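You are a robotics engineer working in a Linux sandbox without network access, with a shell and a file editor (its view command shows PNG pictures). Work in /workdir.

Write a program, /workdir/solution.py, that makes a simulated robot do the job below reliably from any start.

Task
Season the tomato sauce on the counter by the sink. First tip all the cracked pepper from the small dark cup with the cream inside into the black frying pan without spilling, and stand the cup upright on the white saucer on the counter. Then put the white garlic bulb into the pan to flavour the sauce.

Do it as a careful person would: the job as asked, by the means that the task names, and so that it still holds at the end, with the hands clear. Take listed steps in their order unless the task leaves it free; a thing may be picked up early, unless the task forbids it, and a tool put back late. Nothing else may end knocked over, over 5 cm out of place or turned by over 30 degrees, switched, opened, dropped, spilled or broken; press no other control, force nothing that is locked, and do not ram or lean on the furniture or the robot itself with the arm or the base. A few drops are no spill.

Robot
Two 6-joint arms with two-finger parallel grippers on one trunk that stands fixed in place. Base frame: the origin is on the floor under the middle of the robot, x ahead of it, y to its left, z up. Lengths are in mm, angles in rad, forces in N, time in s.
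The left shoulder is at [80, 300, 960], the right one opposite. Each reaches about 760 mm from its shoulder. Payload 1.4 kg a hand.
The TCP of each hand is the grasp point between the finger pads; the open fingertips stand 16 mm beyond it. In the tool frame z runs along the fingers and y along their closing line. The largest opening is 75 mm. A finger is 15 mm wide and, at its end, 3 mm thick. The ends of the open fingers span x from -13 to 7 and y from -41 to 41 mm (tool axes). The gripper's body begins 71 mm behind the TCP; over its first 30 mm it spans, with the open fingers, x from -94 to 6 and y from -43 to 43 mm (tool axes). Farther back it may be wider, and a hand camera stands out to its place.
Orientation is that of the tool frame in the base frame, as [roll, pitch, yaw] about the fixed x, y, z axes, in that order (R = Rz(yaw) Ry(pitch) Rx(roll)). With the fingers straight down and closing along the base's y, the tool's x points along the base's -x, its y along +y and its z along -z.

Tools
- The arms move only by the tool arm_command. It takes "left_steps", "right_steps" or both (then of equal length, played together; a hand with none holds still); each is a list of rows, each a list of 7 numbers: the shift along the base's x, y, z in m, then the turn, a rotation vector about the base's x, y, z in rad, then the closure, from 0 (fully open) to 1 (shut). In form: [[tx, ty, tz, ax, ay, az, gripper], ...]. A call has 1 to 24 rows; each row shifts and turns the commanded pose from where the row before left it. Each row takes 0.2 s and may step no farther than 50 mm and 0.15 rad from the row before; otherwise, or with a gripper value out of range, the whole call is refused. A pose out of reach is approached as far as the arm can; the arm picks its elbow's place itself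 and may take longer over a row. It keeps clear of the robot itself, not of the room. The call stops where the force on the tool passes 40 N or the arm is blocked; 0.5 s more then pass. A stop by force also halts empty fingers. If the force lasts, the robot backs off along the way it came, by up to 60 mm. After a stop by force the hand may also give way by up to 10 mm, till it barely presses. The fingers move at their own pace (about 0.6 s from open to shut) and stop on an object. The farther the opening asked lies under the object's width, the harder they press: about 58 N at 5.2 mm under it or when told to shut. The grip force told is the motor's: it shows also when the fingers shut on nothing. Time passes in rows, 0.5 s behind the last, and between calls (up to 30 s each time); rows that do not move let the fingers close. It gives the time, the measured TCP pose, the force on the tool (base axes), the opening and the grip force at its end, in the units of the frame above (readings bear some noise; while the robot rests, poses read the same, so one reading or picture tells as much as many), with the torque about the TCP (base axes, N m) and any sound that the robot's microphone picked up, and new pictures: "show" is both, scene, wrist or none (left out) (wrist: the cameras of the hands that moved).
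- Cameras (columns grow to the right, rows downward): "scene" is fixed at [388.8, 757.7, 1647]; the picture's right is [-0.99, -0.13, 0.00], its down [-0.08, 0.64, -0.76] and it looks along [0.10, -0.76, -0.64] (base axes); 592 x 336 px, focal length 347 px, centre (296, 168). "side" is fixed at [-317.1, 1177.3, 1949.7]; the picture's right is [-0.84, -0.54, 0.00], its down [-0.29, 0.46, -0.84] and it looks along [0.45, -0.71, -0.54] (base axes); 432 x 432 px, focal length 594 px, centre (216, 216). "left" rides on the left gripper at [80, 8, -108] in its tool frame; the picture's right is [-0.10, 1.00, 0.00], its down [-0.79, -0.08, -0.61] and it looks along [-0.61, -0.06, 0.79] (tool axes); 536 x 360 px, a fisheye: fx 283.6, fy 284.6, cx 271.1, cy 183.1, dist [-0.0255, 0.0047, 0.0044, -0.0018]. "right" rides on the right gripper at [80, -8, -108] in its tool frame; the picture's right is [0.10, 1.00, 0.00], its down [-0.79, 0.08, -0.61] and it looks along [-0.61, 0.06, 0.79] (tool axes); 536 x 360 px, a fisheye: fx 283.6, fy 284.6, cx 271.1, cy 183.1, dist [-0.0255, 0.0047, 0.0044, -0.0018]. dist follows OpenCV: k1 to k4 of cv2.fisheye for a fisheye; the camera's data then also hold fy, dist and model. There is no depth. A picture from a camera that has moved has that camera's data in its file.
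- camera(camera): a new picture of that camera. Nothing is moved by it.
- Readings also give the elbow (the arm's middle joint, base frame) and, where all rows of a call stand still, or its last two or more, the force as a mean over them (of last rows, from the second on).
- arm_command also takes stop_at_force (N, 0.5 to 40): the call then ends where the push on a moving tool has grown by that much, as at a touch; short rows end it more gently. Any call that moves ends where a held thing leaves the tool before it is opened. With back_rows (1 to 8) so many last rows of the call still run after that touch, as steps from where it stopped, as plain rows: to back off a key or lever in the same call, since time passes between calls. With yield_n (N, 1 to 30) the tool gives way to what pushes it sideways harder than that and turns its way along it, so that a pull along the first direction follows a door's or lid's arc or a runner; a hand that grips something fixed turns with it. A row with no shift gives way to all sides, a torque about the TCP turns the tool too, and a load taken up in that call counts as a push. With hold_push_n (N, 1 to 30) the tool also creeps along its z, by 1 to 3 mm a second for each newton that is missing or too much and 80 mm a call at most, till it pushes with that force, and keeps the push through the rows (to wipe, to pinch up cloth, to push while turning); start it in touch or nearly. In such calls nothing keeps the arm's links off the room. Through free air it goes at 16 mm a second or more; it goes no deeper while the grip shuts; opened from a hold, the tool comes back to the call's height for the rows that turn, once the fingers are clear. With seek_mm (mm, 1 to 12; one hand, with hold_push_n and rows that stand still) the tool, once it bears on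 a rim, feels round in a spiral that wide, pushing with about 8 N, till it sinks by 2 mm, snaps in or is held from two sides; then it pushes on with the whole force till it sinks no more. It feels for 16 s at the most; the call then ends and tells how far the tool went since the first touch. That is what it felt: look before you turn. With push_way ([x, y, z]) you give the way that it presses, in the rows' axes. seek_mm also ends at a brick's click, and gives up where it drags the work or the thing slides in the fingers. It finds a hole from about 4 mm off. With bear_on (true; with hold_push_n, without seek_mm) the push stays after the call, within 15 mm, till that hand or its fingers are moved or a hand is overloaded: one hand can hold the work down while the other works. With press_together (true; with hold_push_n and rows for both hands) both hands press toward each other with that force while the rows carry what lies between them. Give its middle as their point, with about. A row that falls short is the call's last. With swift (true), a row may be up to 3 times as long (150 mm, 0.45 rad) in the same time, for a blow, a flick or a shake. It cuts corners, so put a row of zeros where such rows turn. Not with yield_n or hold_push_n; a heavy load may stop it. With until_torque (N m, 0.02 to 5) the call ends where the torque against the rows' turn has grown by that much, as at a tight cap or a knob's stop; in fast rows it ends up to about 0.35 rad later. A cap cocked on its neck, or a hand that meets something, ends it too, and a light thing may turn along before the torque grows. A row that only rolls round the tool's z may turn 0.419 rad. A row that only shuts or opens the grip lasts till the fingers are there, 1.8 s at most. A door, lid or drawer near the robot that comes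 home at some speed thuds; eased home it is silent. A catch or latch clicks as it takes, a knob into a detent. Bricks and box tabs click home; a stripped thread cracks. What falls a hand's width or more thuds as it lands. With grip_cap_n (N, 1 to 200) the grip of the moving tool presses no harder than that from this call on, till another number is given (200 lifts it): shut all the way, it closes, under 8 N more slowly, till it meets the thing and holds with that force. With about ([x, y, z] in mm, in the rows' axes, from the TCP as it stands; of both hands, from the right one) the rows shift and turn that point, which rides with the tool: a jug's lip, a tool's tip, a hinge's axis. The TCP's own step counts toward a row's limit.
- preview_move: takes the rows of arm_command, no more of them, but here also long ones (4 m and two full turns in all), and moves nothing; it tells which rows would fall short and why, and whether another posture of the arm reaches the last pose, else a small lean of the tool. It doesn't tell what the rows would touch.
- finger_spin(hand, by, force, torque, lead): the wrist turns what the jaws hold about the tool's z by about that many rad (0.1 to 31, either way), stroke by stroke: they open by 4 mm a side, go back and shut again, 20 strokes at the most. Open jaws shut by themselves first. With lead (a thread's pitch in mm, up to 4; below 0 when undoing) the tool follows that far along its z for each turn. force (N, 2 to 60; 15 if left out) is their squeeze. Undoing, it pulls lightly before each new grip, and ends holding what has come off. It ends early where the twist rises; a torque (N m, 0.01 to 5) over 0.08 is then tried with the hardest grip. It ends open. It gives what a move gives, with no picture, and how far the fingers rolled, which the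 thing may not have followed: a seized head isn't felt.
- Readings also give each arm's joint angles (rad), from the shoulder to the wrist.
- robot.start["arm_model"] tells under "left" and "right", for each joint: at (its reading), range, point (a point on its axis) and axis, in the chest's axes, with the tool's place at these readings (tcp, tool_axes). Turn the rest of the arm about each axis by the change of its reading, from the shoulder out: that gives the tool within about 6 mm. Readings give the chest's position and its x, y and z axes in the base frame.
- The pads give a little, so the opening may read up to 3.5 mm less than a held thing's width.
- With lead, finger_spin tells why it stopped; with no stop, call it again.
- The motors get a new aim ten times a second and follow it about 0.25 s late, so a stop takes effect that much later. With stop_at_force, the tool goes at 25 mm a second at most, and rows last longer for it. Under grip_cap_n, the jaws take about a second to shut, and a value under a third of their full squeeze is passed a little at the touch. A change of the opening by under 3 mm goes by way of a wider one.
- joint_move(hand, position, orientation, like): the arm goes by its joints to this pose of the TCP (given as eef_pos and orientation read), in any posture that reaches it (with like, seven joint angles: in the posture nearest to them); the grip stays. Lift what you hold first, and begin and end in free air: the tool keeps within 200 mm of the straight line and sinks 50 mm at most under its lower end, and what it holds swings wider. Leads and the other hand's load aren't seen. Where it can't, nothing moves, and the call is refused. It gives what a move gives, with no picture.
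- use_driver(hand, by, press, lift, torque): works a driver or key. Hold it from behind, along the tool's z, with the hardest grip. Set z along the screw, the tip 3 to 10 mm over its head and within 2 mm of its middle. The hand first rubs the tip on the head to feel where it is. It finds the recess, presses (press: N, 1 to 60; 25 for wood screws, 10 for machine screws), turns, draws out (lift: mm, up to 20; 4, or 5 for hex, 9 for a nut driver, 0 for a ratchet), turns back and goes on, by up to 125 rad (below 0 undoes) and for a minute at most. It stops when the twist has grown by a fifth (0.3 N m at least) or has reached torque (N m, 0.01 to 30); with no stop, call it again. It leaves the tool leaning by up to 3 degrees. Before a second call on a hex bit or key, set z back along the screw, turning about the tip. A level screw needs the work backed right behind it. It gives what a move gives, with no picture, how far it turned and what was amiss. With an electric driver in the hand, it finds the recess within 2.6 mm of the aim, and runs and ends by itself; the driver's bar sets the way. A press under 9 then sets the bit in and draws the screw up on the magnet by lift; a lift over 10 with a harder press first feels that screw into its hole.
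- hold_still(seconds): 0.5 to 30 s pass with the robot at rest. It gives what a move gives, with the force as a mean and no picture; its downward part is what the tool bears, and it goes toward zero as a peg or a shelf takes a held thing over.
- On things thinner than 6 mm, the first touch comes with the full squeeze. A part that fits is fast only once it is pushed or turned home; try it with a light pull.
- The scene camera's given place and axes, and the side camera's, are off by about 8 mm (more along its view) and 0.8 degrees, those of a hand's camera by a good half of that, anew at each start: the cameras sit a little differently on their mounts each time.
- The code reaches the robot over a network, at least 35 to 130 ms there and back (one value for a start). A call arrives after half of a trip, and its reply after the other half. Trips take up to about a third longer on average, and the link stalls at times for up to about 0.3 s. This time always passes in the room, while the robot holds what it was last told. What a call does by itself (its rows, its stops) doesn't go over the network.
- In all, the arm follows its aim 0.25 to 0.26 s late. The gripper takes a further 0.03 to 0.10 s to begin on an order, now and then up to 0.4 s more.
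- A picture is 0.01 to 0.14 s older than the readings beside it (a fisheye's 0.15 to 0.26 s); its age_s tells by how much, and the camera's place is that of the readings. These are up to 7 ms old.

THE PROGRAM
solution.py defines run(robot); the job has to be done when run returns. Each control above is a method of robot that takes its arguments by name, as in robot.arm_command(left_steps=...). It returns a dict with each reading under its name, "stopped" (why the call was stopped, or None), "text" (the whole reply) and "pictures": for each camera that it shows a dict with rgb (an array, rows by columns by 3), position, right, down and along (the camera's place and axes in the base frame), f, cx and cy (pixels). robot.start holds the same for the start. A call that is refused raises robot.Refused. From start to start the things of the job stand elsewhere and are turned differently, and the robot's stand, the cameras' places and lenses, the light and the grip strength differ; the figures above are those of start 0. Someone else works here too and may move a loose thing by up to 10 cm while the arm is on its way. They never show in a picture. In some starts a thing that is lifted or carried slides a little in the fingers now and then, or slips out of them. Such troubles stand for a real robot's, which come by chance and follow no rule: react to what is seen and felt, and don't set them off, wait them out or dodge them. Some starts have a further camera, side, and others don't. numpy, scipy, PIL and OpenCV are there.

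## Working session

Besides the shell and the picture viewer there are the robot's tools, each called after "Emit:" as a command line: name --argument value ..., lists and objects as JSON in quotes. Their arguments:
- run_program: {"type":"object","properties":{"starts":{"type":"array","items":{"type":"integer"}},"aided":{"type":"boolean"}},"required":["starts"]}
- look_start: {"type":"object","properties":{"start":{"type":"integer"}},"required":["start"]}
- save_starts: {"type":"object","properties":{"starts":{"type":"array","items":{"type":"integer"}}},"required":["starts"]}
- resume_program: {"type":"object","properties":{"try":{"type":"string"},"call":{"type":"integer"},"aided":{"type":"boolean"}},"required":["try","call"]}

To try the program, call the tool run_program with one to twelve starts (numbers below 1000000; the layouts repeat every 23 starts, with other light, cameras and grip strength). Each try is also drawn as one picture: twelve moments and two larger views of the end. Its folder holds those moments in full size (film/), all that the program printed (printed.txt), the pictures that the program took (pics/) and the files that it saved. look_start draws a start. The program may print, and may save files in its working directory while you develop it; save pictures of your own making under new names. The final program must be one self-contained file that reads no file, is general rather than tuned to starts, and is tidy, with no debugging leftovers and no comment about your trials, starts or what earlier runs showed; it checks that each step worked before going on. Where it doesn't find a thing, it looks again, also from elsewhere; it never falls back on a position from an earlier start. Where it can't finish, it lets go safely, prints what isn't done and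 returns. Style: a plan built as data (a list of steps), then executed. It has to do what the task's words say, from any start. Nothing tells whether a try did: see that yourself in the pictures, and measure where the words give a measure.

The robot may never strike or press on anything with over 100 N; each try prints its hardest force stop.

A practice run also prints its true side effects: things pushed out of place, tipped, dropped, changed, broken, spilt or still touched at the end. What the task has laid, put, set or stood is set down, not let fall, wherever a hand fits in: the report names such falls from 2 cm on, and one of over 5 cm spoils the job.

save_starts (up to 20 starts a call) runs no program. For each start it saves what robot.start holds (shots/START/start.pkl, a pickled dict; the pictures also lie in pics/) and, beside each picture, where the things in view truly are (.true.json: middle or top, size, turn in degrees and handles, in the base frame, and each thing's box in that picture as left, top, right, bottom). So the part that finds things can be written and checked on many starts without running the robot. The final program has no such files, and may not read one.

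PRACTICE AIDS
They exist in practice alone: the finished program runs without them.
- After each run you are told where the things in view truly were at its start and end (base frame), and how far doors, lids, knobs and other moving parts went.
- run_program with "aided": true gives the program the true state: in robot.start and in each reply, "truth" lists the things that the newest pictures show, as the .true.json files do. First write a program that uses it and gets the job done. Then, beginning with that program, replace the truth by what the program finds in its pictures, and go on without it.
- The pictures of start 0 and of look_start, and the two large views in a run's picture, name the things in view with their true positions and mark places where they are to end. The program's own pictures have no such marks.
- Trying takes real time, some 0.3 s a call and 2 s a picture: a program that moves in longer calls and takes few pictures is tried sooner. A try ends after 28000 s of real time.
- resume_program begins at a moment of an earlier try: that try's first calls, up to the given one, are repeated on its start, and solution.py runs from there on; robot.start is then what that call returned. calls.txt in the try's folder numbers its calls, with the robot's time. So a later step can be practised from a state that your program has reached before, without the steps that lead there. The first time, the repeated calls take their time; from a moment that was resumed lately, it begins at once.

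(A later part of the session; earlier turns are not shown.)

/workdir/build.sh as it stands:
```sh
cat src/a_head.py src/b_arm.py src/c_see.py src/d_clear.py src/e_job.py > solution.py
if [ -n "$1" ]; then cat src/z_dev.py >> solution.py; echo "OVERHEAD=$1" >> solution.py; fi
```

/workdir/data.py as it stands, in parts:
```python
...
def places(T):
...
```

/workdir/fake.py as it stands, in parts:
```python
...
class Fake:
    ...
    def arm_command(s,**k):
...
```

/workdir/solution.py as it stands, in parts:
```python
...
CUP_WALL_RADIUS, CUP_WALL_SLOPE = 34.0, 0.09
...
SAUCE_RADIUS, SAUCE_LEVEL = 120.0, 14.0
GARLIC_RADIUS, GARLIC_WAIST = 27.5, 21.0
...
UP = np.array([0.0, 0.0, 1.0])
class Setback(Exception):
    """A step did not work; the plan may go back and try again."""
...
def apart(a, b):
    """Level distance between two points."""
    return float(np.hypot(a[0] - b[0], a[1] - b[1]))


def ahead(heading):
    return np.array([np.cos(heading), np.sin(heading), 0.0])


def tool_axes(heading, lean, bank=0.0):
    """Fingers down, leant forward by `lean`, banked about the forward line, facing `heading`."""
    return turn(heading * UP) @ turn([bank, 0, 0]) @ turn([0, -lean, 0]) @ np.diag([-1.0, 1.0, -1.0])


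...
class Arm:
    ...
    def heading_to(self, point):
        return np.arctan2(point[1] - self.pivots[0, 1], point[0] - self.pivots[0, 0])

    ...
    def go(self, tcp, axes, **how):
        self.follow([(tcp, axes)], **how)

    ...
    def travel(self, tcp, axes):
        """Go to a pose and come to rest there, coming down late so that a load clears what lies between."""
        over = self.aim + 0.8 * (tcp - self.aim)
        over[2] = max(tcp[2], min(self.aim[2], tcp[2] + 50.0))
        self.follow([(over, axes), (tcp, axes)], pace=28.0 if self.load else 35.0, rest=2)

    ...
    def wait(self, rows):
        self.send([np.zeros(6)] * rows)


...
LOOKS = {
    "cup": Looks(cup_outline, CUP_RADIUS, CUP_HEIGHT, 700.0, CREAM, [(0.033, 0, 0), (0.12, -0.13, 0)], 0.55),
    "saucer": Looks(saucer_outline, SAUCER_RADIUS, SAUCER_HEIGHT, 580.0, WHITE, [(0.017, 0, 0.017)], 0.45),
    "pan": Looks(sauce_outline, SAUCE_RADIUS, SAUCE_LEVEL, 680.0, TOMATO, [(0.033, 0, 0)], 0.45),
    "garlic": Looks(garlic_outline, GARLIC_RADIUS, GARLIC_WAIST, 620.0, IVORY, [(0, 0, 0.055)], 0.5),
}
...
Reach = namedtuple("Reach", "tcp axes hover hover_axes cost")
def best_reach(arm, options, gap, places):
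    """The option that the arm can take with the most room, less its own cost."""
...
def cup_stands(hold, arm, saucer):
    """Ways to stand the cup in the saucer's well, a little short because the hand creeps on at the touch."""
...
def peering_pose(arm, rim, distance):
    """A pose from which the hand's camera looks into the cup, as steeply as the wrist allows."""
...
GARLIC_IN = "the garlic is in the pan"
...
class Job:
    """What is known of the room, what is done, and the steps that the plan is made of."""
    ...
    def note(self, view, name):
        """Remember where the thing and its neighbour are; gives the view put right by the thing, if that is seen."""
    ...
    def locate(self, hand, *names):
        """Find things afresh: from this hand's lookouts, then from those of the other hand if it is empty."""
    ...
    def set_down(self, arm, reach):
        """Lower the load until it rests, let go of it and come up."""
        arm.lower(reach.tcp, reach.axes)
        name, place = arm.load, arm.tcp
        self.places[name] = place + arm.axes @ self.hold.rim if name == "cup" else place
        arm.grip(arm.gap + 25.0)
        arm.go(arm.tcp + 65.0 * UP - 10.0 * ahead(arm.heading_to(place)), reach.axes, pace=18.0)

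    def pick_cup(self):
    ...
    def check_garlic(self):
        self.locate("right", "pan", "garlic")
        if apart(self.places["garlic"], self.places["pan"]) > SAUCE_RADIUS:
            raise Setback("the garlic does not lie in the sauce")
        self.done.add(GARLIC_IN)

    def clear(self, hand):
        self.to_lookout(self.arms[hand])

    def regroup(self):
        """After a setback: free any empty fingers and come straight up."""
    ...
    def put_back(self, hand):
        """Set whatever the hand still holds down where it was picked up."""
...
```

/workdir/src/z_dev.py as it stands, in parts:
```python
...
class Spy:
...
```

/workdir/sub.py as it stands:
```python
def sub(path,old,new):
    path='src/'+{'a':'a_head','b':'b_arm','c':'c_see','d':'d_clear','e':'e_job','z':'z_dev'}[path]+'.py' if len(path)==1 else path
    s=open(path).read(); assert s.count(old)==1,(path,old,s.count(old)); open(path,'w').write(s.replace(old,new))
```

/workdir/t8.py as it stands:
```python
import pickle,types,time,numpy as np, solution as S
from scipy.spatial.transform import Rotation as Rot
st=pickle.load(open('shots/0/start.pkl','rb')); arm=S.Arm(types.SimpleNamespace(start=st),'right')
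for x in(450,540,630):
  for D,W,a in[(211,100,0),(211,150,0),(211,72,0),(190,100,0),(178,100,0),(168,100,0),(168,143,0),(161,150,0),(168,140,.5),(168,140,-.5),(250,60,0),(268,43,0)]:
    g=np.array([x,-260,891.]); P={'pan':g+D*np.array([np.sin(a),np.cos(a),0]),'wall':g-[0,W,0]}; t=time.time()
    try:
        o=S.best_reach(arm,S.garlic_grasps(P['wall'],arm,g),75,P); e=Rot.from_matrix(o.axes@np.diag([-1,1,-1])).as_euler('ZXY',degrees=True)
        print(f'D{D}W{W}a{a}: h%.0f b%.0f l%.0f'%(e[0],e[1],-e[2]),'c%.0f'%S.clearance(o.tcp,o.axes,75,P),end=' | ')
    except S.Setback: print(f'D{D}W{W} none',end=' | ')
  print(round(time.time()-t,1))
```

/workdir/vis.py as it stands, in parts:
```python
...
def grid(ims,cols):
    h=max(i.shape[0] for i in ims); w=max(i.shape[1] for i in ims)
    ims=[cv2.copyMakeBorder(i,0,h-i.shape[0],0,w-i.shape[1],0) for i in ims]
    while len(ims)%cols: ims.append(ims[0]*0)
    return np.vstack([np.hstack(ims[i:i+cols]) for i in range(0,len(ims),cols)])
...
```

```bash
cd /workdir && python - <<'E'
import pickle,glob,numpy as np,cv2
from vis import grid
ims=[]
for r in sorted(glob.glob('runs/010*')):
    L=pickle.load(open(r+'/log.pkl','rb'))
    G=[(l['left_finger_gap'],l['left_grip_force']) for l in L[1:] if 'left_steps' in l['args'] and l['args']['left_steps'][0][6]==1]
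    g=[x[0] for x in G]; print(r[-8:],G[0][1],[x for i,x in enumerate(g) if i==0 or abs(x-g[i-1])>0.15])
    l=[l for l in L[1:] if l['step']=='stand_cup' and 'camera' in l['args']][0]
    im=l['pictures']['left']['rgb'][10:210,150:430,::-1].copy(); im=cv2.resize(im,None,fx=1.3,fy=1.3,interpolation=cv2.INTER_CUBIC); cv2.putText(im,r[-8:],(5,16),0,0.5,(0,255,255),1); ims.append(im)
cv2.imwrite('v/a.png',grid(ims,4))
E
ls runs/010_start118 runs/010_start118/film
```

```text
start115 57.7 [8.3, 6.9, 6.6, 6.1, 5.8]
start116 56.0 [7.9, 6.2, 5.7, 5.5]
start117 58.0 [7.6, 6.4]
start118 49.5 [7.8, 0.0, 8.3, 0.0, 7.8, 5.2, 4.9, 4.3, 4.0, 3.8]
start119 60.2 [8.6, 8.4]
start120 60.2 [8.4, 8.2]
start121 54.2 [8.8, 8.6]
start122 51.8 [8.8, 8.6, 8.4]
start123 58.1 [7.0, 6.4, 6.1]
start124 56.2 [7.3]
_start13 51.9 [10.9, 10.7]
_start16 51.0 [7.0]
runs/010_start118:
calls.txt
film
film.png
log.pkl
pics
printed.txt
solution.py

runs/010_start118/film:
00_0s.png
01_11s.png
02_24s.png
03_32s.png
04_43s.png
05_55s.png
06_68s.png
07_83s.png
08_95s.png
09_103s.png
10_117s.png
11_127s.png
```

View /workdir/v/a.png

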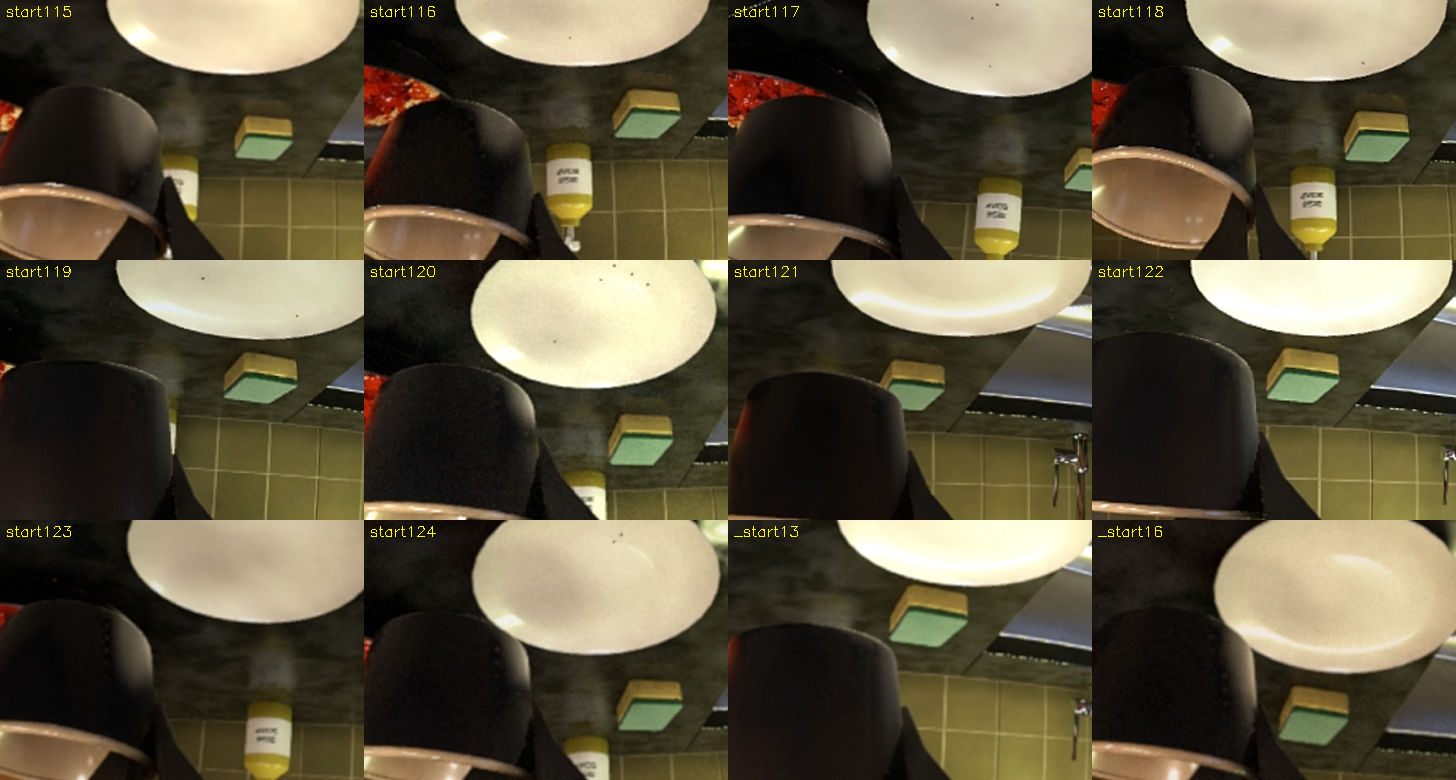

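```bash
cd /workdir && cat > slides.py <<'E'
import pickle,glob,sys,numpy as np
from scipy.spatial.transform import Rotation as R
np.set_printoptions(precision=0,suppress=True,linewidth=200)
for r in sorted(glob.glob('runs/'+sys.argv[1])):
    try: L=pickle.load(open(r+'/log.pkl','rb'))
    except OSError: continue
    out=r[5:8]+'_'+r[14:]
    for h,name in(('left','pepper cup'),('right','garlic bulb')):
        G=[l for l in L[1:] if h+'_steps' in l['args'] and l['args'][h+'_steps'][0][6]==1]
        if not G: continue
        A=R.from_euler('xyz',G[0][h+'_orientation']).as_matrix(); g=[l[h+'_finger_gap'] for l in G]
        out+=' | %.0fN lean %.2f '%(G[0][h+'_grip_force'],np.arccos(-A[2,2]))+' '.join('%s%.1f'%('' if i==0 else '%s%d:'%(G[i].get('step','x')[:2],i),x) for i,x in enumerate(g) if i==0 or abs(x-g[i-1])>0.25)
    H=[l['seen']['find_hold'] for l in L[1:] if l.get('seen',{}).get('find_hold') is not None]
    print(out,*[H[i][0] for i in(0,-1) if H])
E
python slides.py '0[01][05689]*'
```

```text
Traceback (most recent call last):
  File "/workdir/slides.py", line 9, in <module>
    G=[l for l in L[1:] if h+'_steps' in l['args'] and l['args'][h+'_steps'][0][6]==1]
                                         ~^^^^^^^^
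KeyError: 'args'
```

```bash
cd /workdir && sed -i "s/if h+'_steps' in l\['args'\] and/if h+'_steps' in l.get('args',{}) and/" slides.py && python slides.py '0[01][05689]*'
```

```text
005_0
005_23
005_46
006_1 | 56N lean 0.73 5.8 | 56N lean 0.46 53.2 ad9:53.5 pi11:53.0
006_10 | 52N lean 0.75 5.2 po4:4.9 | 52N lean 0.51 53.3 ad8:53.6 pi10:53.3 ad15:53.6
006_2 | 58N lean 0.72 6.0 | 58N lean 0.51 53.6 pi11:53.2 pi19:53.0 pi26:52.9
006_4 | 60N lean 0.95 12.1 po4:11.8 | 60N lean 0.59 53.0 ad10:53.3
008_0 | 58N lean 0.72 7.0 pi1:6.1 po3:5.5 po4:5.2
008_1 | 56N lean 0.73 6.0
008_10 | 52N lean 0.75 5.2 po4:4.9 po6:5.2
008_2 | 58N lean 0.72 6.1
008_23 | 58N lean 0.73 6.4
008_3 | 50N lean 0.72 7.0
008_4 | 60N lean 0.95 12.4 po5:12.1
008_46 | 58N lean 0.73 6.3 pi2:5.9 po5:5.5 po6:5.2
008_5 | 60N lean 0.71 10.1 po6:7.5 st8:7.2
008_6 | 55N lean 0.80 6.5 po3:5.7
008_7 | 52N lean 0.98 14.1 po3:13.7
008_8 | 58N lean 0.79 6.5 st8:5.5
009_11 | 54N lean 0.79 8.8 pi1:4.6 | 54N lean 0.40 53.1 [ -7. -32.  -5.] [  3. -33.  17.]
009_12 | 56N lean 0.87 8.2 po6:6.9 st9:6.5 | 55N lean 0.41 52.9 ad2:52.1 [ -8. -34.  -0.] [ -9. -38.   9.]
009_13 | 52N lean 0.85 9.6 pi1:8.8 | 52N lean 0.61 19.0 pi1:51.7 pi2:0.0 pi3:54.7 pi4:0.0 pi5:10.9 [-16. -32.  -8.] [-12. -33.  -9.]
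009_14 | 53N lean 0.76 7.3 pi1:7.0 | 53N lean 0.41 53.5 [ -4. -31.  -8.] [ -5. -33.  -4.]
009_15 | 56N lean 0.81 7.0 pi1:6.7 po4:6.4 | 56N lean 0.61 53.2 ad3:52.9 ad13:53.2 [ -7. -31.  -0.] [ -8. -33.   3.]
009_16 | 51N lean 0.80 7.0 pi1:6.7 [ -3. -36.  -5.] [ -4. -37.  -4.]
009_17 | 58N lean 0.91 7.8 | 58N lean 0.60 53.1 [ -8. -35.  -3.] [ -9. -37.  -1.]
009_18 | 60N lean 0.68 7.1 po3:6.1 po4:5.8 | 60N lean 0.41 52.6 [ -2. -35. -14.] [ -3. -37.  -8.]
009_19 | 60N lean 0.81 6.3 pi1:2.9 | 60N lean 0.61 52.9 [ -8. -33.  -1.] [ -1. -35.  23.]
009_20 | 51N lean 0.80 6.5 pi2:6.2 st9:5.5 | 51N lean 0.70 53.0 ad15:53.3 [ -2. -36.  -8.] [ -2. -40.  -1.]
009_21 | 51N lean 0.99 10.1 po5:9.1 | 51N lean 0.66 53.3 [-24. -35.   5.] [-22. -33.   7.]
009_22 | 58N lean 0.91 8.6 pi1:8.3 | 58N lean 0.56 53.1 ad12:53.4 [ -7. -29. -12.] [ -6. -29. -11.]
010_115 | 58N lean 0.72 8.3 pi1:6.9 pi2:6.6 po4:6.1 po6:5.8 | 58N lean 0.31 56.5 [ -7. -33.  -6.] [ -5. -34.   1.]
010_116 | 56N lean 0.72 7.9 pi1:6.2 po4:5.7 | 56N lean 0.37 53.0 ad2:52.6 pi13:53.9 [-11. -30.  -9.] [-12. -35.   7.]
010_117 | 58N lean 0.71 7.6 pi2:6.4 | 58N lean 0.38 56.5 [ -8. -34.  -4.] [-12. -38.   2.]
010_118 | 50N lean 0.72 7.8 pi1:0.0 pi2:8.3 pi3:0.0 pi4:7.8 pi5:5.2 pi6:4.9 po11:4.3 st13:4.0 | 50N lean 0.52 54.0 [-11. -35.  -5.] [  1. -34.  10.]
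010_119 | 60N lean 1.02 8.6 | 60N lean 0.39 56.4 [-12. -32.  -7.] [-10. -31.  -8.]
010_120 | 60N lean 0.69 8.4 | 60N lean 0.46 54.0 [-14. -32.  -6.] [-14. -33.  -8.]
010_121 | 54N lean 0.79 8.8 | 55N lean 0.31 56.4 ad7:56.8 [-19. -36.  -3.] [-27. -34.   7.]
010_122 | 52N lean 0.90 8.8 | 52N lean 0.39 56.3 [ -4. -34. -11.] [ -4. -37.  -9.]
010_123 | 58N lean 0.72 7.0 po3:6.4 po6:6.1 | 58N lean 0.81 53.9 [ -1. -36. -10.] [ -3. -39.  -5.]
010_124 | 56N lean 0.75 7.3 | 56N lean 0.46 53.0 [ -9. -35.  -5.] [-11. -36.  -3.]
010_13 | 52N lean 0.83 10.9 | 52N lean 0.31 56.5 [-17. -33.  -9.] [-14. -29. -12.]
010_16 | 51N lean 0.76 7.0 | 51N lean 0.38 56.3 [ -5. -36.  -8.] [ -7. -39.  -3.]
```

```bash
cd /workdir && python - <<'E'
from sub import sub
sub('b','LEAST_ELBOW_BEND = 0.38','LEAST_ELBOW_BEND = 0.7')
sub('e','''        crockery = [other for other in ("cup", "saucer") if other in self.places]
        return name != "garlic" or all(apart(place, self.places[other]) > LOOKS[other].radius for other in crockery)
''','''        crockery = [other for other in ("cup", "saucer") if other in self.places and name == "garlic"]
        return all(apart(place, self.places[other]) > LOOKS[other].radius + GARLIC_RADIUS for other in crockery)
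''')
sub('e','''    def check_garlic(self):
        self.locate("right", "pan", "garlic")
        if apart(self.places["garlic"], self.places["pan"]) > SAUCE_RADIUS:
            raise Setback("the garlic does not lie in the sauce")
        self.done.add(GARLIC_IN)
''','''    def check_garlic(self):
        """Look at the bulb and the pan together, from just above them or else from farther off."""
        arm = self.right
        arm.go(*peering_pose(arm, self.places["garlic"], 110.0), rest=2)
        view = self.note(self.view(arm), "pan")
        if not (view and self.note(view, "garlic")):
            self.locate("right", "pan", "garlic")
        if apart(self.places["garlic"], self.places["pan"]) > SAUCE_RADIUS:
            raise Setback("the garlic does not lie in the sauce")
        self.done.add(GARLIC_IN)
''')
sub('d','''def peering_pose(arm, rim, distance):
    """A pose from which the hand's camera looks into the cup, as steeply as the wrist allows."""
    def pose(lean):
        axes = tool_axes(arm.heading_to(rim), lean)
        return rim - axes @ [15.0, 0.0, distance], axes
''','''def peering_pose(arm, place, distance):
    """A pose from which the hand's camera looks down on a place, as steeply as the arm allows."""
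    def pose(lean):
        axes = tool_axes(arm.heading_to(place), lean)
        return place - axes @ [15.0, 0.0, distance], axes
''')
E
cat > src/x_pinch.py <<'E'

def run(robot):
    spy=Spy(robot); job=Job(spy); G=globals()
    try:
        job.locate("left","cup","saucer"); job.locate("right","pan","garlic")
        def cycle(name,arm,pick,cap):
            spy.step=name
            spy.arm_command(**{arm.hand+'_steps':[[0,0,0,0,0,0,arm.closure]]},grip_cap_n=cap)
            n=len(spy.log)
            try:
                pick(); arm.wait(6); job.put_back(arm.hand)
            except Setback as e:
                print(e); job.regroup(); job.locate(arm.hand,'cup' if arm.hand=='left' else 'garlic')
            print(name,cap,[l[arm.hand+'_finger_gap'] for l in spy.log[n:] if arm.hand+'_steps' in l['args'] and l['args'][arm.hand+'_steps'][0][6]==1])
        cycle('garlic',job.right,job.pick_garlic,200)
        job.clear('right')
        for k,cap in enumerate((200,20,200,20)): cycle('cup%d'%k,job.left,job.pick_cup,cap)
    finally: pickle.dump(spy.log,open('log.pkl','wb'))
E
sh build.sh && python fake.py "range(23)" | cut -c1-150 && python t8.py | tail -32; sh build.sh 0; cat src/x_pinch.py >> solution.py
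```

```text
0 w-410 |646,215 s-3 l40 c21 $2 |463,281 s-5 l40 c7 $0 |534,-308 s-69 l22 c14 $9 |513,-116 s0 l23 c28 $0 287 44 13 0.7
1 w-360 |669,241 s-3 l40 c21 $2 |512,291 s-4 l40 c7 $0 |568,-223 s34 l30 c18 $6 |537,-40 s0 l29 c29 $3 271 44 13 0.7
2 w-410 |608,209 s-4 l40 c21 $2 |456,202 s-5 l40 c7 $0 |506,-308 s-69 l22 c14 $9 |485,-117 s-0 l23 c28 $0 283 44 13 0.7
3 w-410 |621,207 s-3 l40 c21 $2 |465,258 s-5 l40 c7 $0 |523,-265 s35 l26 c21 $5 |500,-66 s0 l26 c23 $0 267 44 13 0.7
4 w-360 |736,252 s-11 l56 c5 $5 |480,323 s-5 l56 c9 $0 |591,-260 s26 l26 c8 $4 |558,-74 s-0 l29 c29 $3 280 44 13 0.8
5 w-410 |670,216 s-3 l40 c21 $2 |513,267 s-4 l40 c7 $0 |578,-263 s-0 l26 c20 $0 |549,-56 s0 l29 c19 $1 271 44 13 0.7
6 w-360 |631,262 s40 l45 c25 $6 |451,377 s-5 l45 c8 $0 |555,-260 s0 l27 c9 $5 |538,-69 s0 l26 c23 $0 278 43 13 0.7
7 w-360 |725,263 s6 l52 c-1 $4 |486,352 s-5 l52 c8 $0 |586,-260 s26 l26 c8 $4 |553,-74 s-0 l29 c29 $3 282 44 13 0.8
8 w-410 |604,222 s-4 l40 c22 $2 |420,210 s-5 l40 c7 $0 |469,-300 s-78 l18 c21 $11 |449,-111 s0 l17 c38 $0 278 42 13 0.7
9 w-410 |670,208 s-3 l40 c21 $2 |514,259 s-4 l40 c7 $0 |573,-264 s34 l26 c21 $5 |549,-63 s-0 l29 c19 $1 273 44 13 0.7
10 w-410 |547,246 s-4 l43 c21 $1 |386,201 s-6 l43 c7 $0 |433,-308 s-69 l22 c14 $9 |413,-120 s0 l23 c28 $0 277 42 13 0.7
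11 w-310 |664,316 s-3 l40 c21 $2 |506,366 s-4 l40 c7 $0 |578,-164 s-0 l26 c21 $0 |540,29 s-0 l37 c26 $5 273 44 13 0.7
12 w-460 |683,126 s14 l47 c25 $3 |453,260 s-5 l47 c8 $0 |518,-385 s17 l42 c6 $7 |496,-186 s0 l26 c23 $3 273 44 13 0.7
13 w-410 |682,254 s40 l56 c2 $10 |461,368 s-5 l56 c9 $0 |531,-261 s43 l30 c21 $7 |512,-70 s-0 l26 c23 $1 282 42 13 0.7
14 w-310 |596,328 s-4 l40 c21 $2 |417,303 s-5 l40 c7 $0 |474,-210 s17 l26 c9 $3 |458,-25 s0 l26 c23 $0 266 44 13 0.6
15 w-360 |568,268 s-4 l40 c21 $2 |411,253 s-5 l40 c7 $0 |463,-260 s17 l34 c9 $5 |446,-72 s0 l26 c23 $1 264 44 13 0.6
16 w-410 |638,152 s5 l45 c22 $1 |537,322 s-4 l45 c8 $0 |538,-308 s-69 l22 c14 $9 |517,-116 s-0 l23 c28 $0 287 44 13 0.7
17 w-460 |687,103 s14 l49 c23 $4 |467,252 s-5 l50 c8 $0 |590,-360 s34 l30 c10 $6 |568,-161 s-0 l26 c23 $1 279 44 13 0.8
18 w-360 |631,255 s5 l40 c21 $3 |467,225 s-5 l40 c7 $0 |518,-288 s-0 l50 c6 $7 |485,-103 s0 l49 c25 $3 273 44 13 0.7
19 w-410 |644,210 s-3 l40 c22 $2 |459,202 s-5 l40 c7 $0 |509,-308 s-69 l22 c14 $9 |488,-117 s0 l23 c28 $0 285 44 13 0.7
20 w-360 |590,202 s-4 l43 c22 $1 |451,383 s-5 l43 c7 $0 |486,-260 s17 l34 c9 $5 |468,-71 s0 l26 c23 $1 265 44 13 0.7
21 w-360 |720,204 s14 l52 c18 $5 |477,344 s-5 l52 c8 $0 |628,-260 s17 l34 c9 $5 |594,-73 s-0 l34 c26 $3 283 44 13 0.8
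22 w-410 |721,215 s32 l56 c-4 $9 |474,270 s-5 l56 c9 $0 |538,-308 s-69 l22 c14 $9 |517,-116 s-0 l23 c28 $0 295 42 13 0.8
D211W100a0: h-63 b0 l22 c14 | D211W150a0: h49 b0 l30 c18 | D211W72a0: h6 b0 l26 c4 | D190W100a0: h-89 b0 l22 c14 | D178W100a0: h-89 b-0 l18 c9 | D168W100a0: h-89 b-0 l18 c2 | D168W143a0: h-89 b0 l6 c7 | D161W150a0: h-89 b0 l6 c0 | D168W140a0.5: h57 b-14 l22 c3 | D168W140a-0.5: h-63 b0 l6 c7 | D250W60a0: h-11 b-14 l30 c14 | D268W43a0: h-46 b-14 l46 c4 | 0.1
D211W100a0: h5 b7 l26 c9 | D211W150a0: h56 b0 l22 c19 | D211W72a0: h5 b0 l26 c4 | D190W100a0: h-81 b0 l18 c12 | D178W100a0: h-90 b7 l18 c9 | D168W100a0: h-90 b7 l18 c0 | D168W143a0: h-90 b0 l6 c8 | D161W150a0: h-90 b0 l6 c1 | D168W140a0.5: h65 b-14 l22 c4 | D168W140a-0.5: h-64 b0 l6 c6 | D250W60a0: h-4 b-14 l26 c12 | D268W43a0: h-47 b-14 l46 c4 | 0.1
D211W100a0: h4 b7 l30 c10 | D211W150a0: h47 b0 l38 c18 | D211W72a0: h4 b0 l50 c5 | D190W100a0: h-65 b14 l30 c-2 | D178W100a0: h-65 b14 l30 c-8 | D168W100 none | D168W143a0: h64 b-14 l34 c-11 | D161W150 none | D168W140a0.5: h56 b-14 l34 c2 | D168W140a-0.5: h-48 b14 l30 c-8 | D250W60a0: h-13 b-14 l34 c15 | D268W43a0: h-48 b-7 l50 c1 | 0.1
```

Emit:
run_program --starts '[118,11,19,116]' --aided true

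```text
start 118: the program ran to its end; ended at 141 s after 100 calls; force stops 0; side effects: none; picture: runs/011_start118/film.png
truly, at the start (base frame, mm): pepper cup middle [610.0, 175.0, 895.0], turned -90.0 degrees; frying pan middle [640.0, -115.0, 928.0], turned -35.0 degrees; saucer middle [460.0, 225.0, 882.0], turned -90.0 degrees; garlic bulb middle [525.0, -264.0, 896.0], turned -90.0 degrees; dishwasher start button middle [362.0, -330.0, 751.0], slid to -0.0 (shut 0.0, open 2.0); dishwasher program dial middle [353.0, -50.0, 757.0], turned to 0.0 degrees (shut 0.0, open 240.0); dishwasher power button middle [362.0, 10.0, 751.0], slid to -0.0 (shut 0.0, open 2.0); sponge middle [700.0, 280.0, 886.0]
truly, at the end (base frame, mm): pepper cup middle [652.0, 175.0, 895.0], turned -66.0 degrees; frying pan middle [640.0, -115.0, 928.0], turned -35.0 degrees; saucer middle [460.0, 225.0, 882.0], turned -90.0 degrees; garlic bulb middle [522.0, -261.0, 896.0], turned -92.0 degrees; sponge middle [700.0, 280.0, 886.0]; dish soap bottle middle [900.0, 185.0, 941.0], turned -90.0 degrees; dish soap pump middle [890.0, 185.0, 1045.0], slid to -0.0 (shut 0.0, open 13.0); dishwasher start button middle [362.0, -330.0, 751.0], slid to -0.0 (shut 0.0, open 2.0); dishwasher program dial middle [353.0, -50.0, 757.0], turned to 0.0 degrees (shut 0.0, open 240.0); dishwasher power button middle [362.0, 10.0, 751.0], slid to -0.0 (shut 0.0, open 2.0)
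truly, parts that move: dishwasher start button slides from 0 (shut) to 2 (open) mm: -0 at the start, -0 to -0 on the way, -0 at the end; dishwasher program dial turns from 0 (shut) to 240 (open) degrees: 0 at the start, 0 to 0 on the way, 0 at the end; dishwasher power button slides from 0 (shut) to 2 (open) mm: -0 at the start, -0 to -0 on the way, -0 at the end; dish soap pump slides from 0 (shut) to 13 (open) mm: -0 at the start, -0 to -0 on the way, -0 at the end
garlic 200 [53.0, 53.0, 53.0, 53.0, 53.0, 53.0, 53.0, 53.0, 53.0, 53.0, 53.0, 53.0]
cup0 200 [7.7, 7.4, 7.4, 7.4, 7.4, 7.4, 7.4, 7.4, 7.4, 7.4]
cup1 20 [8.4, 8.0, 8.0, 8.0, 8.0, 8.0, 8.0, 8.0, 8.0, 8.0, 8.0, 8.0]
cup2 200 [8.5, 5.5, 5.5, 5.5, 5.5, 5.5, 5.5, 5.5, 5.5]
cup3 20 [10.4, 10.2, 10.2, 10.2, 10.2, 8.6, 8.6, 8.6, 8.6, 8.6]

start 11: the program ran to its end; ended at 134 s after 99 calls; force stops 0; side effects: none; picture: runs/011_start11/film.png
truly, at the start (base frame, mm): pepper cup middle [660.0, 283.0, 895.0], turned -90.0 degrees; frying pan middle [690.0, -7.0, 928.0], turned -35.0 degrees; saucer middle [510.0, 333.0, 882.0], turned -90.0 degrees; garlic bulb middle [580.0, -164.0, 896.0], turned -90.0 degrees; dishwasher start button middle [412.0, -230.0, 751.0], slid to -0.0 (shut 0.0, open 2.0); dishwasher power button middle [412.0, 110.0, 751.0], slid to -0.0 (shut 0.0, open 2.0); dishwasher program dial middle [403.0, 50.0, 757.0], turned to 0.0 degrees (shut 0.0, open 240.0); sponge middle [750.0, 380.0, 886.0]
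truly, at the end (base frame, mm): pepper cup middle [671.0, 310.0, 895.0], turned -98.0 degrees; frying pan middle [690.0, -7.0, 928.0], turned -35.0 degrees; saucer middle [510.0, 333.0, 882.0], turned -90.0 degrees; garlic bulb middle [579.0, -163.0, 896.0], turned -90.0 degrees; sponge middle [750.0, 380.0, 886.0]; dish soap bottle middle [950.0, 293.0, 941.0], turned -90.0 degrees; dish soap pump middle [940.0, 293.0, 1045.0], slid to -0.0 (shut 0.0, open 13.0); lower oven mode dial middle [384.0, -529.0, 989.0], turned to 0.0 degrees (shut 0.0, open 270.0); dishwasher start button middle [412.0, -230.0, 751.0], slid to -0.0 (shut 0.0, open 2.0); dishwasher power button middle [412.0, 110.0, 751.0], slid to -0.0 (shut 0.0, open 2.0); dishwasher program dial middle [403.0, 50.0, 757.0], turned to 0.0 degrees (shut 0.0, open 240.0)
truly, parts that move: dishwasher start button slides from 0 (shut) to 2 (open) mm: -0 at the start, -0 to -0 on the way, -0 at the end; dishwasher power button slides from 0 (shut) to 2 (open) mm: -0 at the start, -0 to -0 on the way, -0 at the end; dishwasher program dial turns from 0 (shut) to 240 (open) degrees: 0 at the start, 0 to 0 on the way, 0 at the end; lower oven mode dial turns from 0 (shut) to 270 (open) degrees: 0 at the start, 0 to 0 on the way, 0 at the end; dish soap pump slides from 0 (shut) to 13 (open) mm: -0 at the start, -0 to -0 on the way, -0 at the end
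garlic 200 [53.3, 53.3, 53.3, 53.3, 53.3, 53.3, 53.3, 53.3, 53.3, 53.3, 53.3, 53.3]
cup0 200 [9.1, 9.0, 9.0, 9.0, 9.0, 9.0, 9.0, 9.0, 9.0, 9.0, 9.0]
cup1 20 [8.8, 8.6, 8.0, 7.8, 7.8, 7.8, 7.8, 7.8, 7.8, 7.8]
cup2 200 [7.4, 7.2, 7.2, 7.2, 7.2, 7.2, 7.2, 7.2, 7.2]
cup3 20 [8.6, 8.3, 8.3, 8.3, 8.3, 8.3, 8.3, 8.3, 8.3]

start 19: the program ran to its end; ended at 146 s after 102 calls; force stops 0; side effects: none; picture: runs/011_start19/film.png
truly, at the start (base frame, mm): pepper cup middle [634.0, 178.0, 895.0], turned 165.0 degrees; frying pan middle [630.0, -170.0, 928.0], turned -35.0 degrees; saucer middle [450.0, 170.0, 882.0], turned -90.0 degrees; garlic bulb middle [510.0, -310.0, 896.0], turned -90.0 degrees; dishwasher start button middle [412.0, -330.0, 751.0], slid to -0.0 (shut 0.0, open 2.0); dishwasher program dial middle [403.0, -50.0, 757.0], turned to 0.0 degrees (shut 0.0, open 240.0); dishwasher power button middle [412.0, 10.0, 751.0], slid to -0.0 (shut 0.0, open 2.0); sponge middle [750.0, 280.0, 886.0]
truly, at the end (base frame, mm): pepper cup middle [695.0, 191.0, 895.0], turned -140.0 degrees; frying pan middle [630.0, -170.0, 928.0], turned -35.0 degrees; saucer middle [450.0, 170.0, 882.0], turned -90.0 degrees; garlic bulb middle [504.0, -311.0, 896.0], turned -88.0 degrees; sponge middle [750.0, 280.0, 886.0]; dish soap bottle middle [890.0, 130.0, 941.0], turned -90.0 degrees; dish soap pump middle [880.0, 130.0, 1045.0], slid to -0.0 (shut 0.0, open 13.0); dishwasher start button middle [412.0, -330.0, 751.0], slid to -0.0 (shut 0.0, open 2.0); dishwasher program dial middle [403.0, -50.0, 757.0], turned to 0.0 degrees (shut 0.0, open 240.0); dishwasher power button middle [412.0, 10.0, 751.0], slid to -0.0 (shut 0.0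, open 2.0)
truly, parts that move: dishwasher start button slides from 0 (shut) to 2 (open) mm: -0 at the start, -0 to -0 on the way, -0 at the end; dishwasher program dial turns from 0 (shut) to 240 (open) degrees: 0 at the start, 0 to 0 on the way, 0 at the end; dishwasher power button slides from 0 (shut) to 2 (open) mm: -0 at the start, -0 to -0 on the way, -0 at the end; dish soap pump slides from 0 (shut) to 13 (open) mm: -0 at the start, -0 to -0 on the way, -0 at the end
garlic 200 [56.1, 55.9, 55.9, 55.9, 55.9, 55.9, 55.9, 55.9, 55.9, 55.9, 55.9, 55.9]
cup0 200 [8.0, 7.8, 7.8, 7.8, 7.8, 7.8, 7.8, 7.8, 7.8, 7.8]
cup1 20 [8.2, 7.1, 7.1, 7.1, 7.1, 7.1, 7.1, 7.1, 7.1, 7.1]
cup2 200 [7.6, 7.3, 7.3, 7.3, 7.3, 7.3, 7.3, 7.3, 7.3]
cup3 20 [8.4, 5.9, 5.9, 5.9, 5.9, 5.9, 5.9, 5.9, 6.3, 6.3, 6.3, 6.3]

start 116: the program ran to its end; ended at 137 s after 97 calls; force stops 0; side effects: none; picture: runs/011_start116/film.png
truly, at the start (base frame, mm): pepper cup middle [660.0, 208.0, 895.0], turned -90.0 degrees; frying pan middle [690.0, -82.0, 928.0], turned -35.0 degrees; saucer middle [510.0, 258.0, 882.0], turned -90.0 degrees; garlic bulb middle [570.0, -222.0, 896.0], turned -90.0 degrees; dishwasher start button middle [412.0, -280.0, 751.0], slid to -0.0 (shut 0.0, open 2.0); dishwasher power button middle [412.0, 60.0, 751.0], slid to -0.0 (shut 0.0, open 2.0); lower oven mode dial middle [384.0, -579.0, 989.0], turned to 0.0 degrees (shut 0.0, open 270.0); dishwasher program dial middle [403.0, 0.0, 757.0], turned to 0.0 degrees (shut 0.0, open 240.0); sponge middle [750.0, 330.0, 886.0]
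truly, at the end (base frame, mm): pepper cup middle [699.0, 232.0, 895.0], turned -56.0 degrees; frying pan middle [690.0, -82.0, 928.0], turned -35.0 degrees; saucer middle [510.0, 258.0, 882.0], turned -90.0 degrees; garlic bulb middle [572.0, -224.0, 896.0], turned -89.0 degrees; sponge middle [750.0, 330.0, 886.0]; dish soap bottle middle [950.0, 218.0, 941.0], turned -90.0 degrees; dishwasher start button middle [412.0, -280.0, 751.0], slid to -0.0 (shut 0.0, open 2.0); lower oven mode dial middle [384.0, -579.0, 989.0], turned to 0.0 degrees (shut 0.0, open 270.0); dishwasher power button middle [412.0, 60.0, 751.0], slid to -0.0 (shut 0.0, open 2.0); dishwasher program dial middle [403.0, 0.0, 757.0], turned to 0.0 degrees (shut 0.0, open 240.0)
truly, parts that move: dishwasher start button slides from 0 (shut) to 2 (open) mm: -0 at the start, -0 to -0 on the way, -0 at the end; dishwasher power button slides from 0 (shut) to 2 (open) mm: -0 at the start, -0 to -0 on the way, -0 at the end; lower oven mode dial turns from 0 (shut) to 270 (open) degrees: 0 at the start, 0 to 0 on the way, 0 at the end; dishwasher program dial turns from 0 (shut) to 240 (open) degrees: 0 at the start, 0 to 0 on the way, 0 at the end; dish soap pump slides from 0 (shut) to 13 (open) mm: -0 at the start, -0 to -0 on the way, -0 at the end
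garlic 200 [53.0, 53.0, 53.0, 53.0, 53.0, 53.0, 53.0, 53.0, 53.0, 53.0, 53.0]
cup0 200 [7.9, 7.3, 7.3, 7.3, 7.3, 7.3, 7.3, 7.3, 7.3]
cup1 20 [8.8, 8.4, 8.4, 8.4, 8.4, 8.4, 8.4, 8.4, 8.4, 8.4]
cup2 200 [8.1, 7.9, 7.9, 7.9, 7.7, 7.5, 7.5, 7.5, 7.5]
cup3 20 [10.3, 8.1, 8.1, 8.1, 8.1, 8.1, 8.1, 8.1, 8.1, 8.1]
```

```bash
cd /workdir && cat > holds.py <<'E'
import pickle,glob,sys,numpy as np
from scipy.spatial.transform import Rotation as R
np.set_printoptions(precision=0,suppress=True,linewidth=200)
rows=[]
for r in sorted(glob.glob('runs/'+sys.argv[1])):
    try: L=pickle.load(open(r+'/log.pkl','rb'))
    except OSError: continue
    M=[(i,l) for i,l in enumerate(L) if 'left_steps' in l.get('args',{})]
    cup=lambda l:next((t for t in l['truth'] if t['name']=='pepper cup'),None)
    for (_,a),(i,b),(_,c) in zip(M,M[1:],M[2:]):
        if a['args']['left_steps'][0][6]<1 and b['args']['left_steps'][0][6]==1 and c['args']['left_steps'][0][6]==1 and cup(b) and cup(a) and cup(c):
            A=R.from_euler('xyz',b['left_orientation']).as_matrix(); h=np.arctan2(-A[0,1],A[1,1]); H=R.from_euler('z',h).as_matrix()
            rel=lambda l:H.T@(np.array(cup(l)['centre'])+[0,0,25.5]-l['left_eef_pos'])
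            rows.append((round(b['left_finger_gap']-c['left_finger_gap'],1),r[6:8]+'_'+r[14:]+':%d'%i,b['left_finger_gap'],'l%.2f'%np.arccos(-A[2,2]),'yaw%d'%((cup(b)['yaw']-np.degrees(h))%360),'pre',rel(a),'shut',rel(b),cup(b)['tilt'],'up',rel(c),cup(c)['tilt'],'dyaw',cup(b)['yaw']-cup(a)['yaw'],cup(c)['yaw']-cup(b)['yaw']))
for r in sorted(rows,key=lambda r:-r[0]): print(*r)
E
python holds.py '0[01][0-9]*' | sed 's/\.  */ /g; s/\.\]/]/g; s/\[ */[/g' | grep -v " 0[68]_"
```

```text
8.3 10_118:22 8.3 l0.73 yaw295 pre [-6 -37 19] shut [-3 -35 19] 2 up [13 -24 -92] 0 dyaw 5.0 7.0
7.8 10_118:11 7.8 l0.72 yaw280 pre [-6 -38 20] shut [-3 -35 21] 1 up [5 -3 -75] 17 dyaw 6.0 4.0
4.2 09_11:15 8.8 l0.79 yaw274 pre [-3 -39 3] shut [-1 -31 5] 0 up [5 -35 -15] 2 dyaw 3.0 9.0
3.4 09_19:11 6.3 l0.81 yaw192 pre [-13 -29 -4] shut [2 -28 -4] 3 up [6 -29 -26] 5 dyaw -344.0 10.0
3.0 11_118:71 8.5 l0.72 yaw268 pre [-6 -35 19] shut [-5 -35 21] 1 up [2 -38 8] 4 dyaw 1.0 10.0
2.6 10_118:33 7.8 l0.72 yaw306 pre [-5 -38 21] shut [-3 -33 21] 1 up [7 -36 2] 6 dyaw 5.0 12.0
2.5 11_19:88 8.4 l0.80 yaw206 pre [-13 -28 -5] shut [-3 -28 -2] 3 up [4 -29 -18] 7 dyaw 14.0 6.0
2.2 11_116:85 10.3 l0.80 yaw290 pre [-15 -36 20] shut [-10 -35 25] 2 up [-7 -34 22] 8 dyaw 4.0 3.0
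1.7 10_116:11 7.9 l0.72 yaw285 pre [-11 -41 23] shut [-7 -34 21] 4 up [-5 -35 13] 10 dyaw 8.0 9.0
1.4 10_115:11 8.3 l0.72 yaw181 pre [-7 -40 23] shut [-6 -31 23] 1 up [-3 -34 15] 3 dyaw 3.0 5.0
1.1 11_19:51 8.2 l0.80 yaw199 pre [-10 -31 1] shut [-3 -28 3] 2 up [-1 -28 0] 4 dyaw -344.0 2.0
0.8 09_13:9 9.6 l0.85 yaw24 pre [-9 -35 23] shut [-10 -32 23] 1 up [-8 -33 20] 2 dyaw 2.0 3.0
0.6 11_116:33 7.9 l0.73 yaw288 pre [-15 -40 21] shut [-7 -35 20] 2 up [-5 -34 17] 8 dyaw 11.0 1.0
0.4 11_116:50 8.8 l0.72 yaw279 pre [-15 -37 20] shut [-10 -35 25] 2 up [-9 -33 23] 5 dyaw 7.0 1.0
0.4 11_118:51 8.4 l0.71 yaw281 pre [-6 -36 19] shut [-4 -34 23] 1 up [-4 -33 19] 4 dyaw 1.0 1.0
0.3 09_14:15 7.3 l0.76 yaw336 pre [1 -34 10] shut [-1 -34 9] 2 up [-3 -32 7] 5 dyaw -4.0 -1.0
0.3 09_15:13 7.0 l0.81 yaw86 pre [-9 -39 -0] shut [2 -33 -1] 2 up [-0 -33 -2] 3 dyaw 18.0 0.0
0.3 09_16:14 7.0 l0.80 yaw295 pre [-5 -32 -5] shut [0 -31 -5] 0 up [-1 -30 -6] 3 dyaw 7.0 0.0
0.3 09_22:11 8.6 l0.91 yaw158 pre [5 -41 12] shut [-5 -36 3] 3 up [-9 -34 -0] 4 dyaw -16.0 0.0
0.3 11_11:88 8.6 l0.76 yaw235 pre [-2 -37 5] shut [-3 -33 9] 1 up [-3 -32 5] 4 dyaw -3.0 0.0
0.3 11_118:33 7.7 l0.72 yaw281 pre [-7 -37 19] shut [-2 -35 21] 2 up [-2 -35 19] 3 dyaw 7.0 0.0
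0.3 11_19:69 7.6 l0.80 yaw210 pre [-11 -32 0] shut [-3 -29 -1] 3 up [-2 -28 -4] 5 dyaw 9.0 1.0
0.2 10_120:12 8.4 l0.69 yaw277 pre [-6 -38 9] shut [-3 -33 13] 1 up [-6 -32 11] 1 dyaw 5.0 0.0
0.2 10_122:11 8.8 l0.90 yaw81 pre [8 -36 11] shut [0 -38 11] 3 up [0 -35 9] 4 dyaw -15.0 1.0
0.2 10_13:19 10.9 l0.83 yaw17 pre [-3 -34 26] shut [-10 -32 24] 1 up [-5 -31 23] 1 dyaw -7.0 1.0
0.2 11_11:53 8.8 l0.76 yaw263 pre [-0 -39 7] shut [-2 -34 8] 0 up [-3 -34 6] 2 dyaw -4.0 1.0
0.2 11_11:71 7.4 l0.76 yaw256 pre [-1 -36 5] shut [-0 -32 6] 1 up [-2 -32 3] 3 dyaw 1.0 1.0
0.2 11_116:68 8.1 l0.77 yaw284 pre [-15 -37 20] shut [-10 -35 23] 3 up [-10 -33 20] 4 dyaw 4.0 0.0
0.2 11_118:88 10.4 l0.75 yaw267 pre [-6 -35 21] shut [-8 -34 23] 0 up [-6 -32 21] 4 dyaw -2.0 0.0
0.2 11_19:33 8.0 l0.76 yaw184 pre [-11 -33 4] shut [-3 -26 6] 3 up [-4 -26 3] 4 dyaw 8.0 0.0
0.1 09_18:11 7.1 l0.68 yaw34 pre [2 -37 17] shut [-3 -35 17] 2 up [-4 -33 15] 2 dyaw -9.0 0.0
0.1 10_117:11 7.6 l0.71 yaw122 pre [-8 -32 20] shut [-3 -31 23] 6 up [-3 -33 22] 4 dyaw 8.0 0.0
0.1 11_11:34 9.1 l0.75 yaw268 pre [-0 -40 10] shut [-2 -33 10] 1 up [-3 -33 8] 1 dyaw -3.0 0.0
0.0 09_12:57 8.2 l0.87 yaw99 pre [-1 -32 -1] shut [-1 -30 -2] 1 up [-4 -30 -5] 3 dyaw 0.0 0.0
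0.0 09_17:18 7.8 l0.91 yaw287 pre [-5 -30 -8] shut [-9 -26 -4] 3 up [-12 -27 -7] 1 dyaw -4.0 0.0
0.0 09_20:13 6.5 l0.80 yaw277 pre [7 -33 -1] shut [3 -33 0] 1 up [1 -33 -2] 2 dyaw -7.0 -1.0
0.0 09_21:13 10.1 l0.99 yaw290 pre [-17 -37 -1] shut [-8 -31 6] 6 up [-10 -32 4] 3 dyaw 8.0 0.0
0.0 10_119:24 8.6 l1.02 yaw208 pre [-4 -36 9] shut [-2 -32 7] 3 up [-1 -33 6] 3 dyaw -356.0 0.0
0.0 10_121:11 8.8 l0.79 yaw252 pre [-16 -37 23] shut [-6 -32 25] 3 up [-6 -30 22] 2 dyaw 16.0 0.0
0.0 10_123:9 7.0 l0.72 yaw136 pre [0 -31 15] shut [-2 -34 16] 1 up [-2 -35 14] 2 dyaw -3.0 1.0
0.0 10_124:12 7.3 l0.75 yaw284 pre [-4 -36 5] shut [-1 -35 3] 3 up [-13 -35 -12] 4 dyaw 2.0 0.0
0.0 10_16:11 7.0 l0.76 yaw288 pre [-1 -26 -2] shut [-2 -32 -0] 1 up [-3 -32 -2] 3 dyaw -1.0 0.0
```

```bash
cd /workdir && cat > src/x_pinch.py <<'E'

VARIANTS=dict(base=(16,-.09,200,.72),deep=(23,-.09,200,.72),shal=(9,-.09,200,.72),soft=(16,-.09,10,.72),lean=(16,-.09,200,.92),bank=(16,-.2,200,.72),flat=(16,.02,200,.72),base2=(16,-.09,200,.72))
def run(robot):
    spy=Spy(robot); job=Job(spy); G=globals(); arm=job.left; out={}
    try:
        job.locate("left","cup"); home=job.places['cup'].copy()
        for name in np.random.default_rng(int(home[0]*1000)).permutation(list(VARIANTS)):
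            depth,bank,cap,least=VARIANTS[name]
            def pinches(arm,rim):
                heading=arm.heading_to(rim); tcp=rim+CUP_WALL_RADIUS*ahead(heading+np.pi/2)+(4+.55*(depth-16))*ahead(heading)-depth*UP
                for lean in np.arange(least,1.2,.04):
                    axes=tool_axes(heading,lean,bank); yield Reach(tcp,axes,tcp+(59+depth)*UP-35*ahead(heading),axes,300*lean)
            G['cup_pinches']=pinches; spy.step=str(name)
            spy.arm_command(left_steps=[[0,0,0,0,0,0,arm.closure]],grip_cap_n=cap)
            n=len(spy.log)
            try:
                job.pick_cup(); arm.wait(5); m=len(spy.log)
                reach=best_reach(arm,cup_stands(job.hold,arm,np.r_[home[:2],job.places['cup'][2]-40]),40,{})
                arm.travel(reach.hover,reach.axes); job.set_down(arm,reach)
            except Setback as e:
                m=len(spy.log); print(name,e); job.regroup(); job.locate('left','cup')
            g=[l['left_finger_gap'] for l in spy.log[n:m] if 'left_steps' in l['args'] and l['args']['left_steps'][0][6]==1]
            if g: out[name]='%s %.1f-%.1f'%(name,g[0],g[0]-g[-1])
        print(' | '.join(out.get(n,n+' ?') for n in VARIANTS))
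    finally: pickle.dump(spy.log,open('log.pkl','wb'))
E
sh build.sh 0; cat src/x_pinch.py >> solution.py; python -c "import solution"
```

```text
(no output)
```

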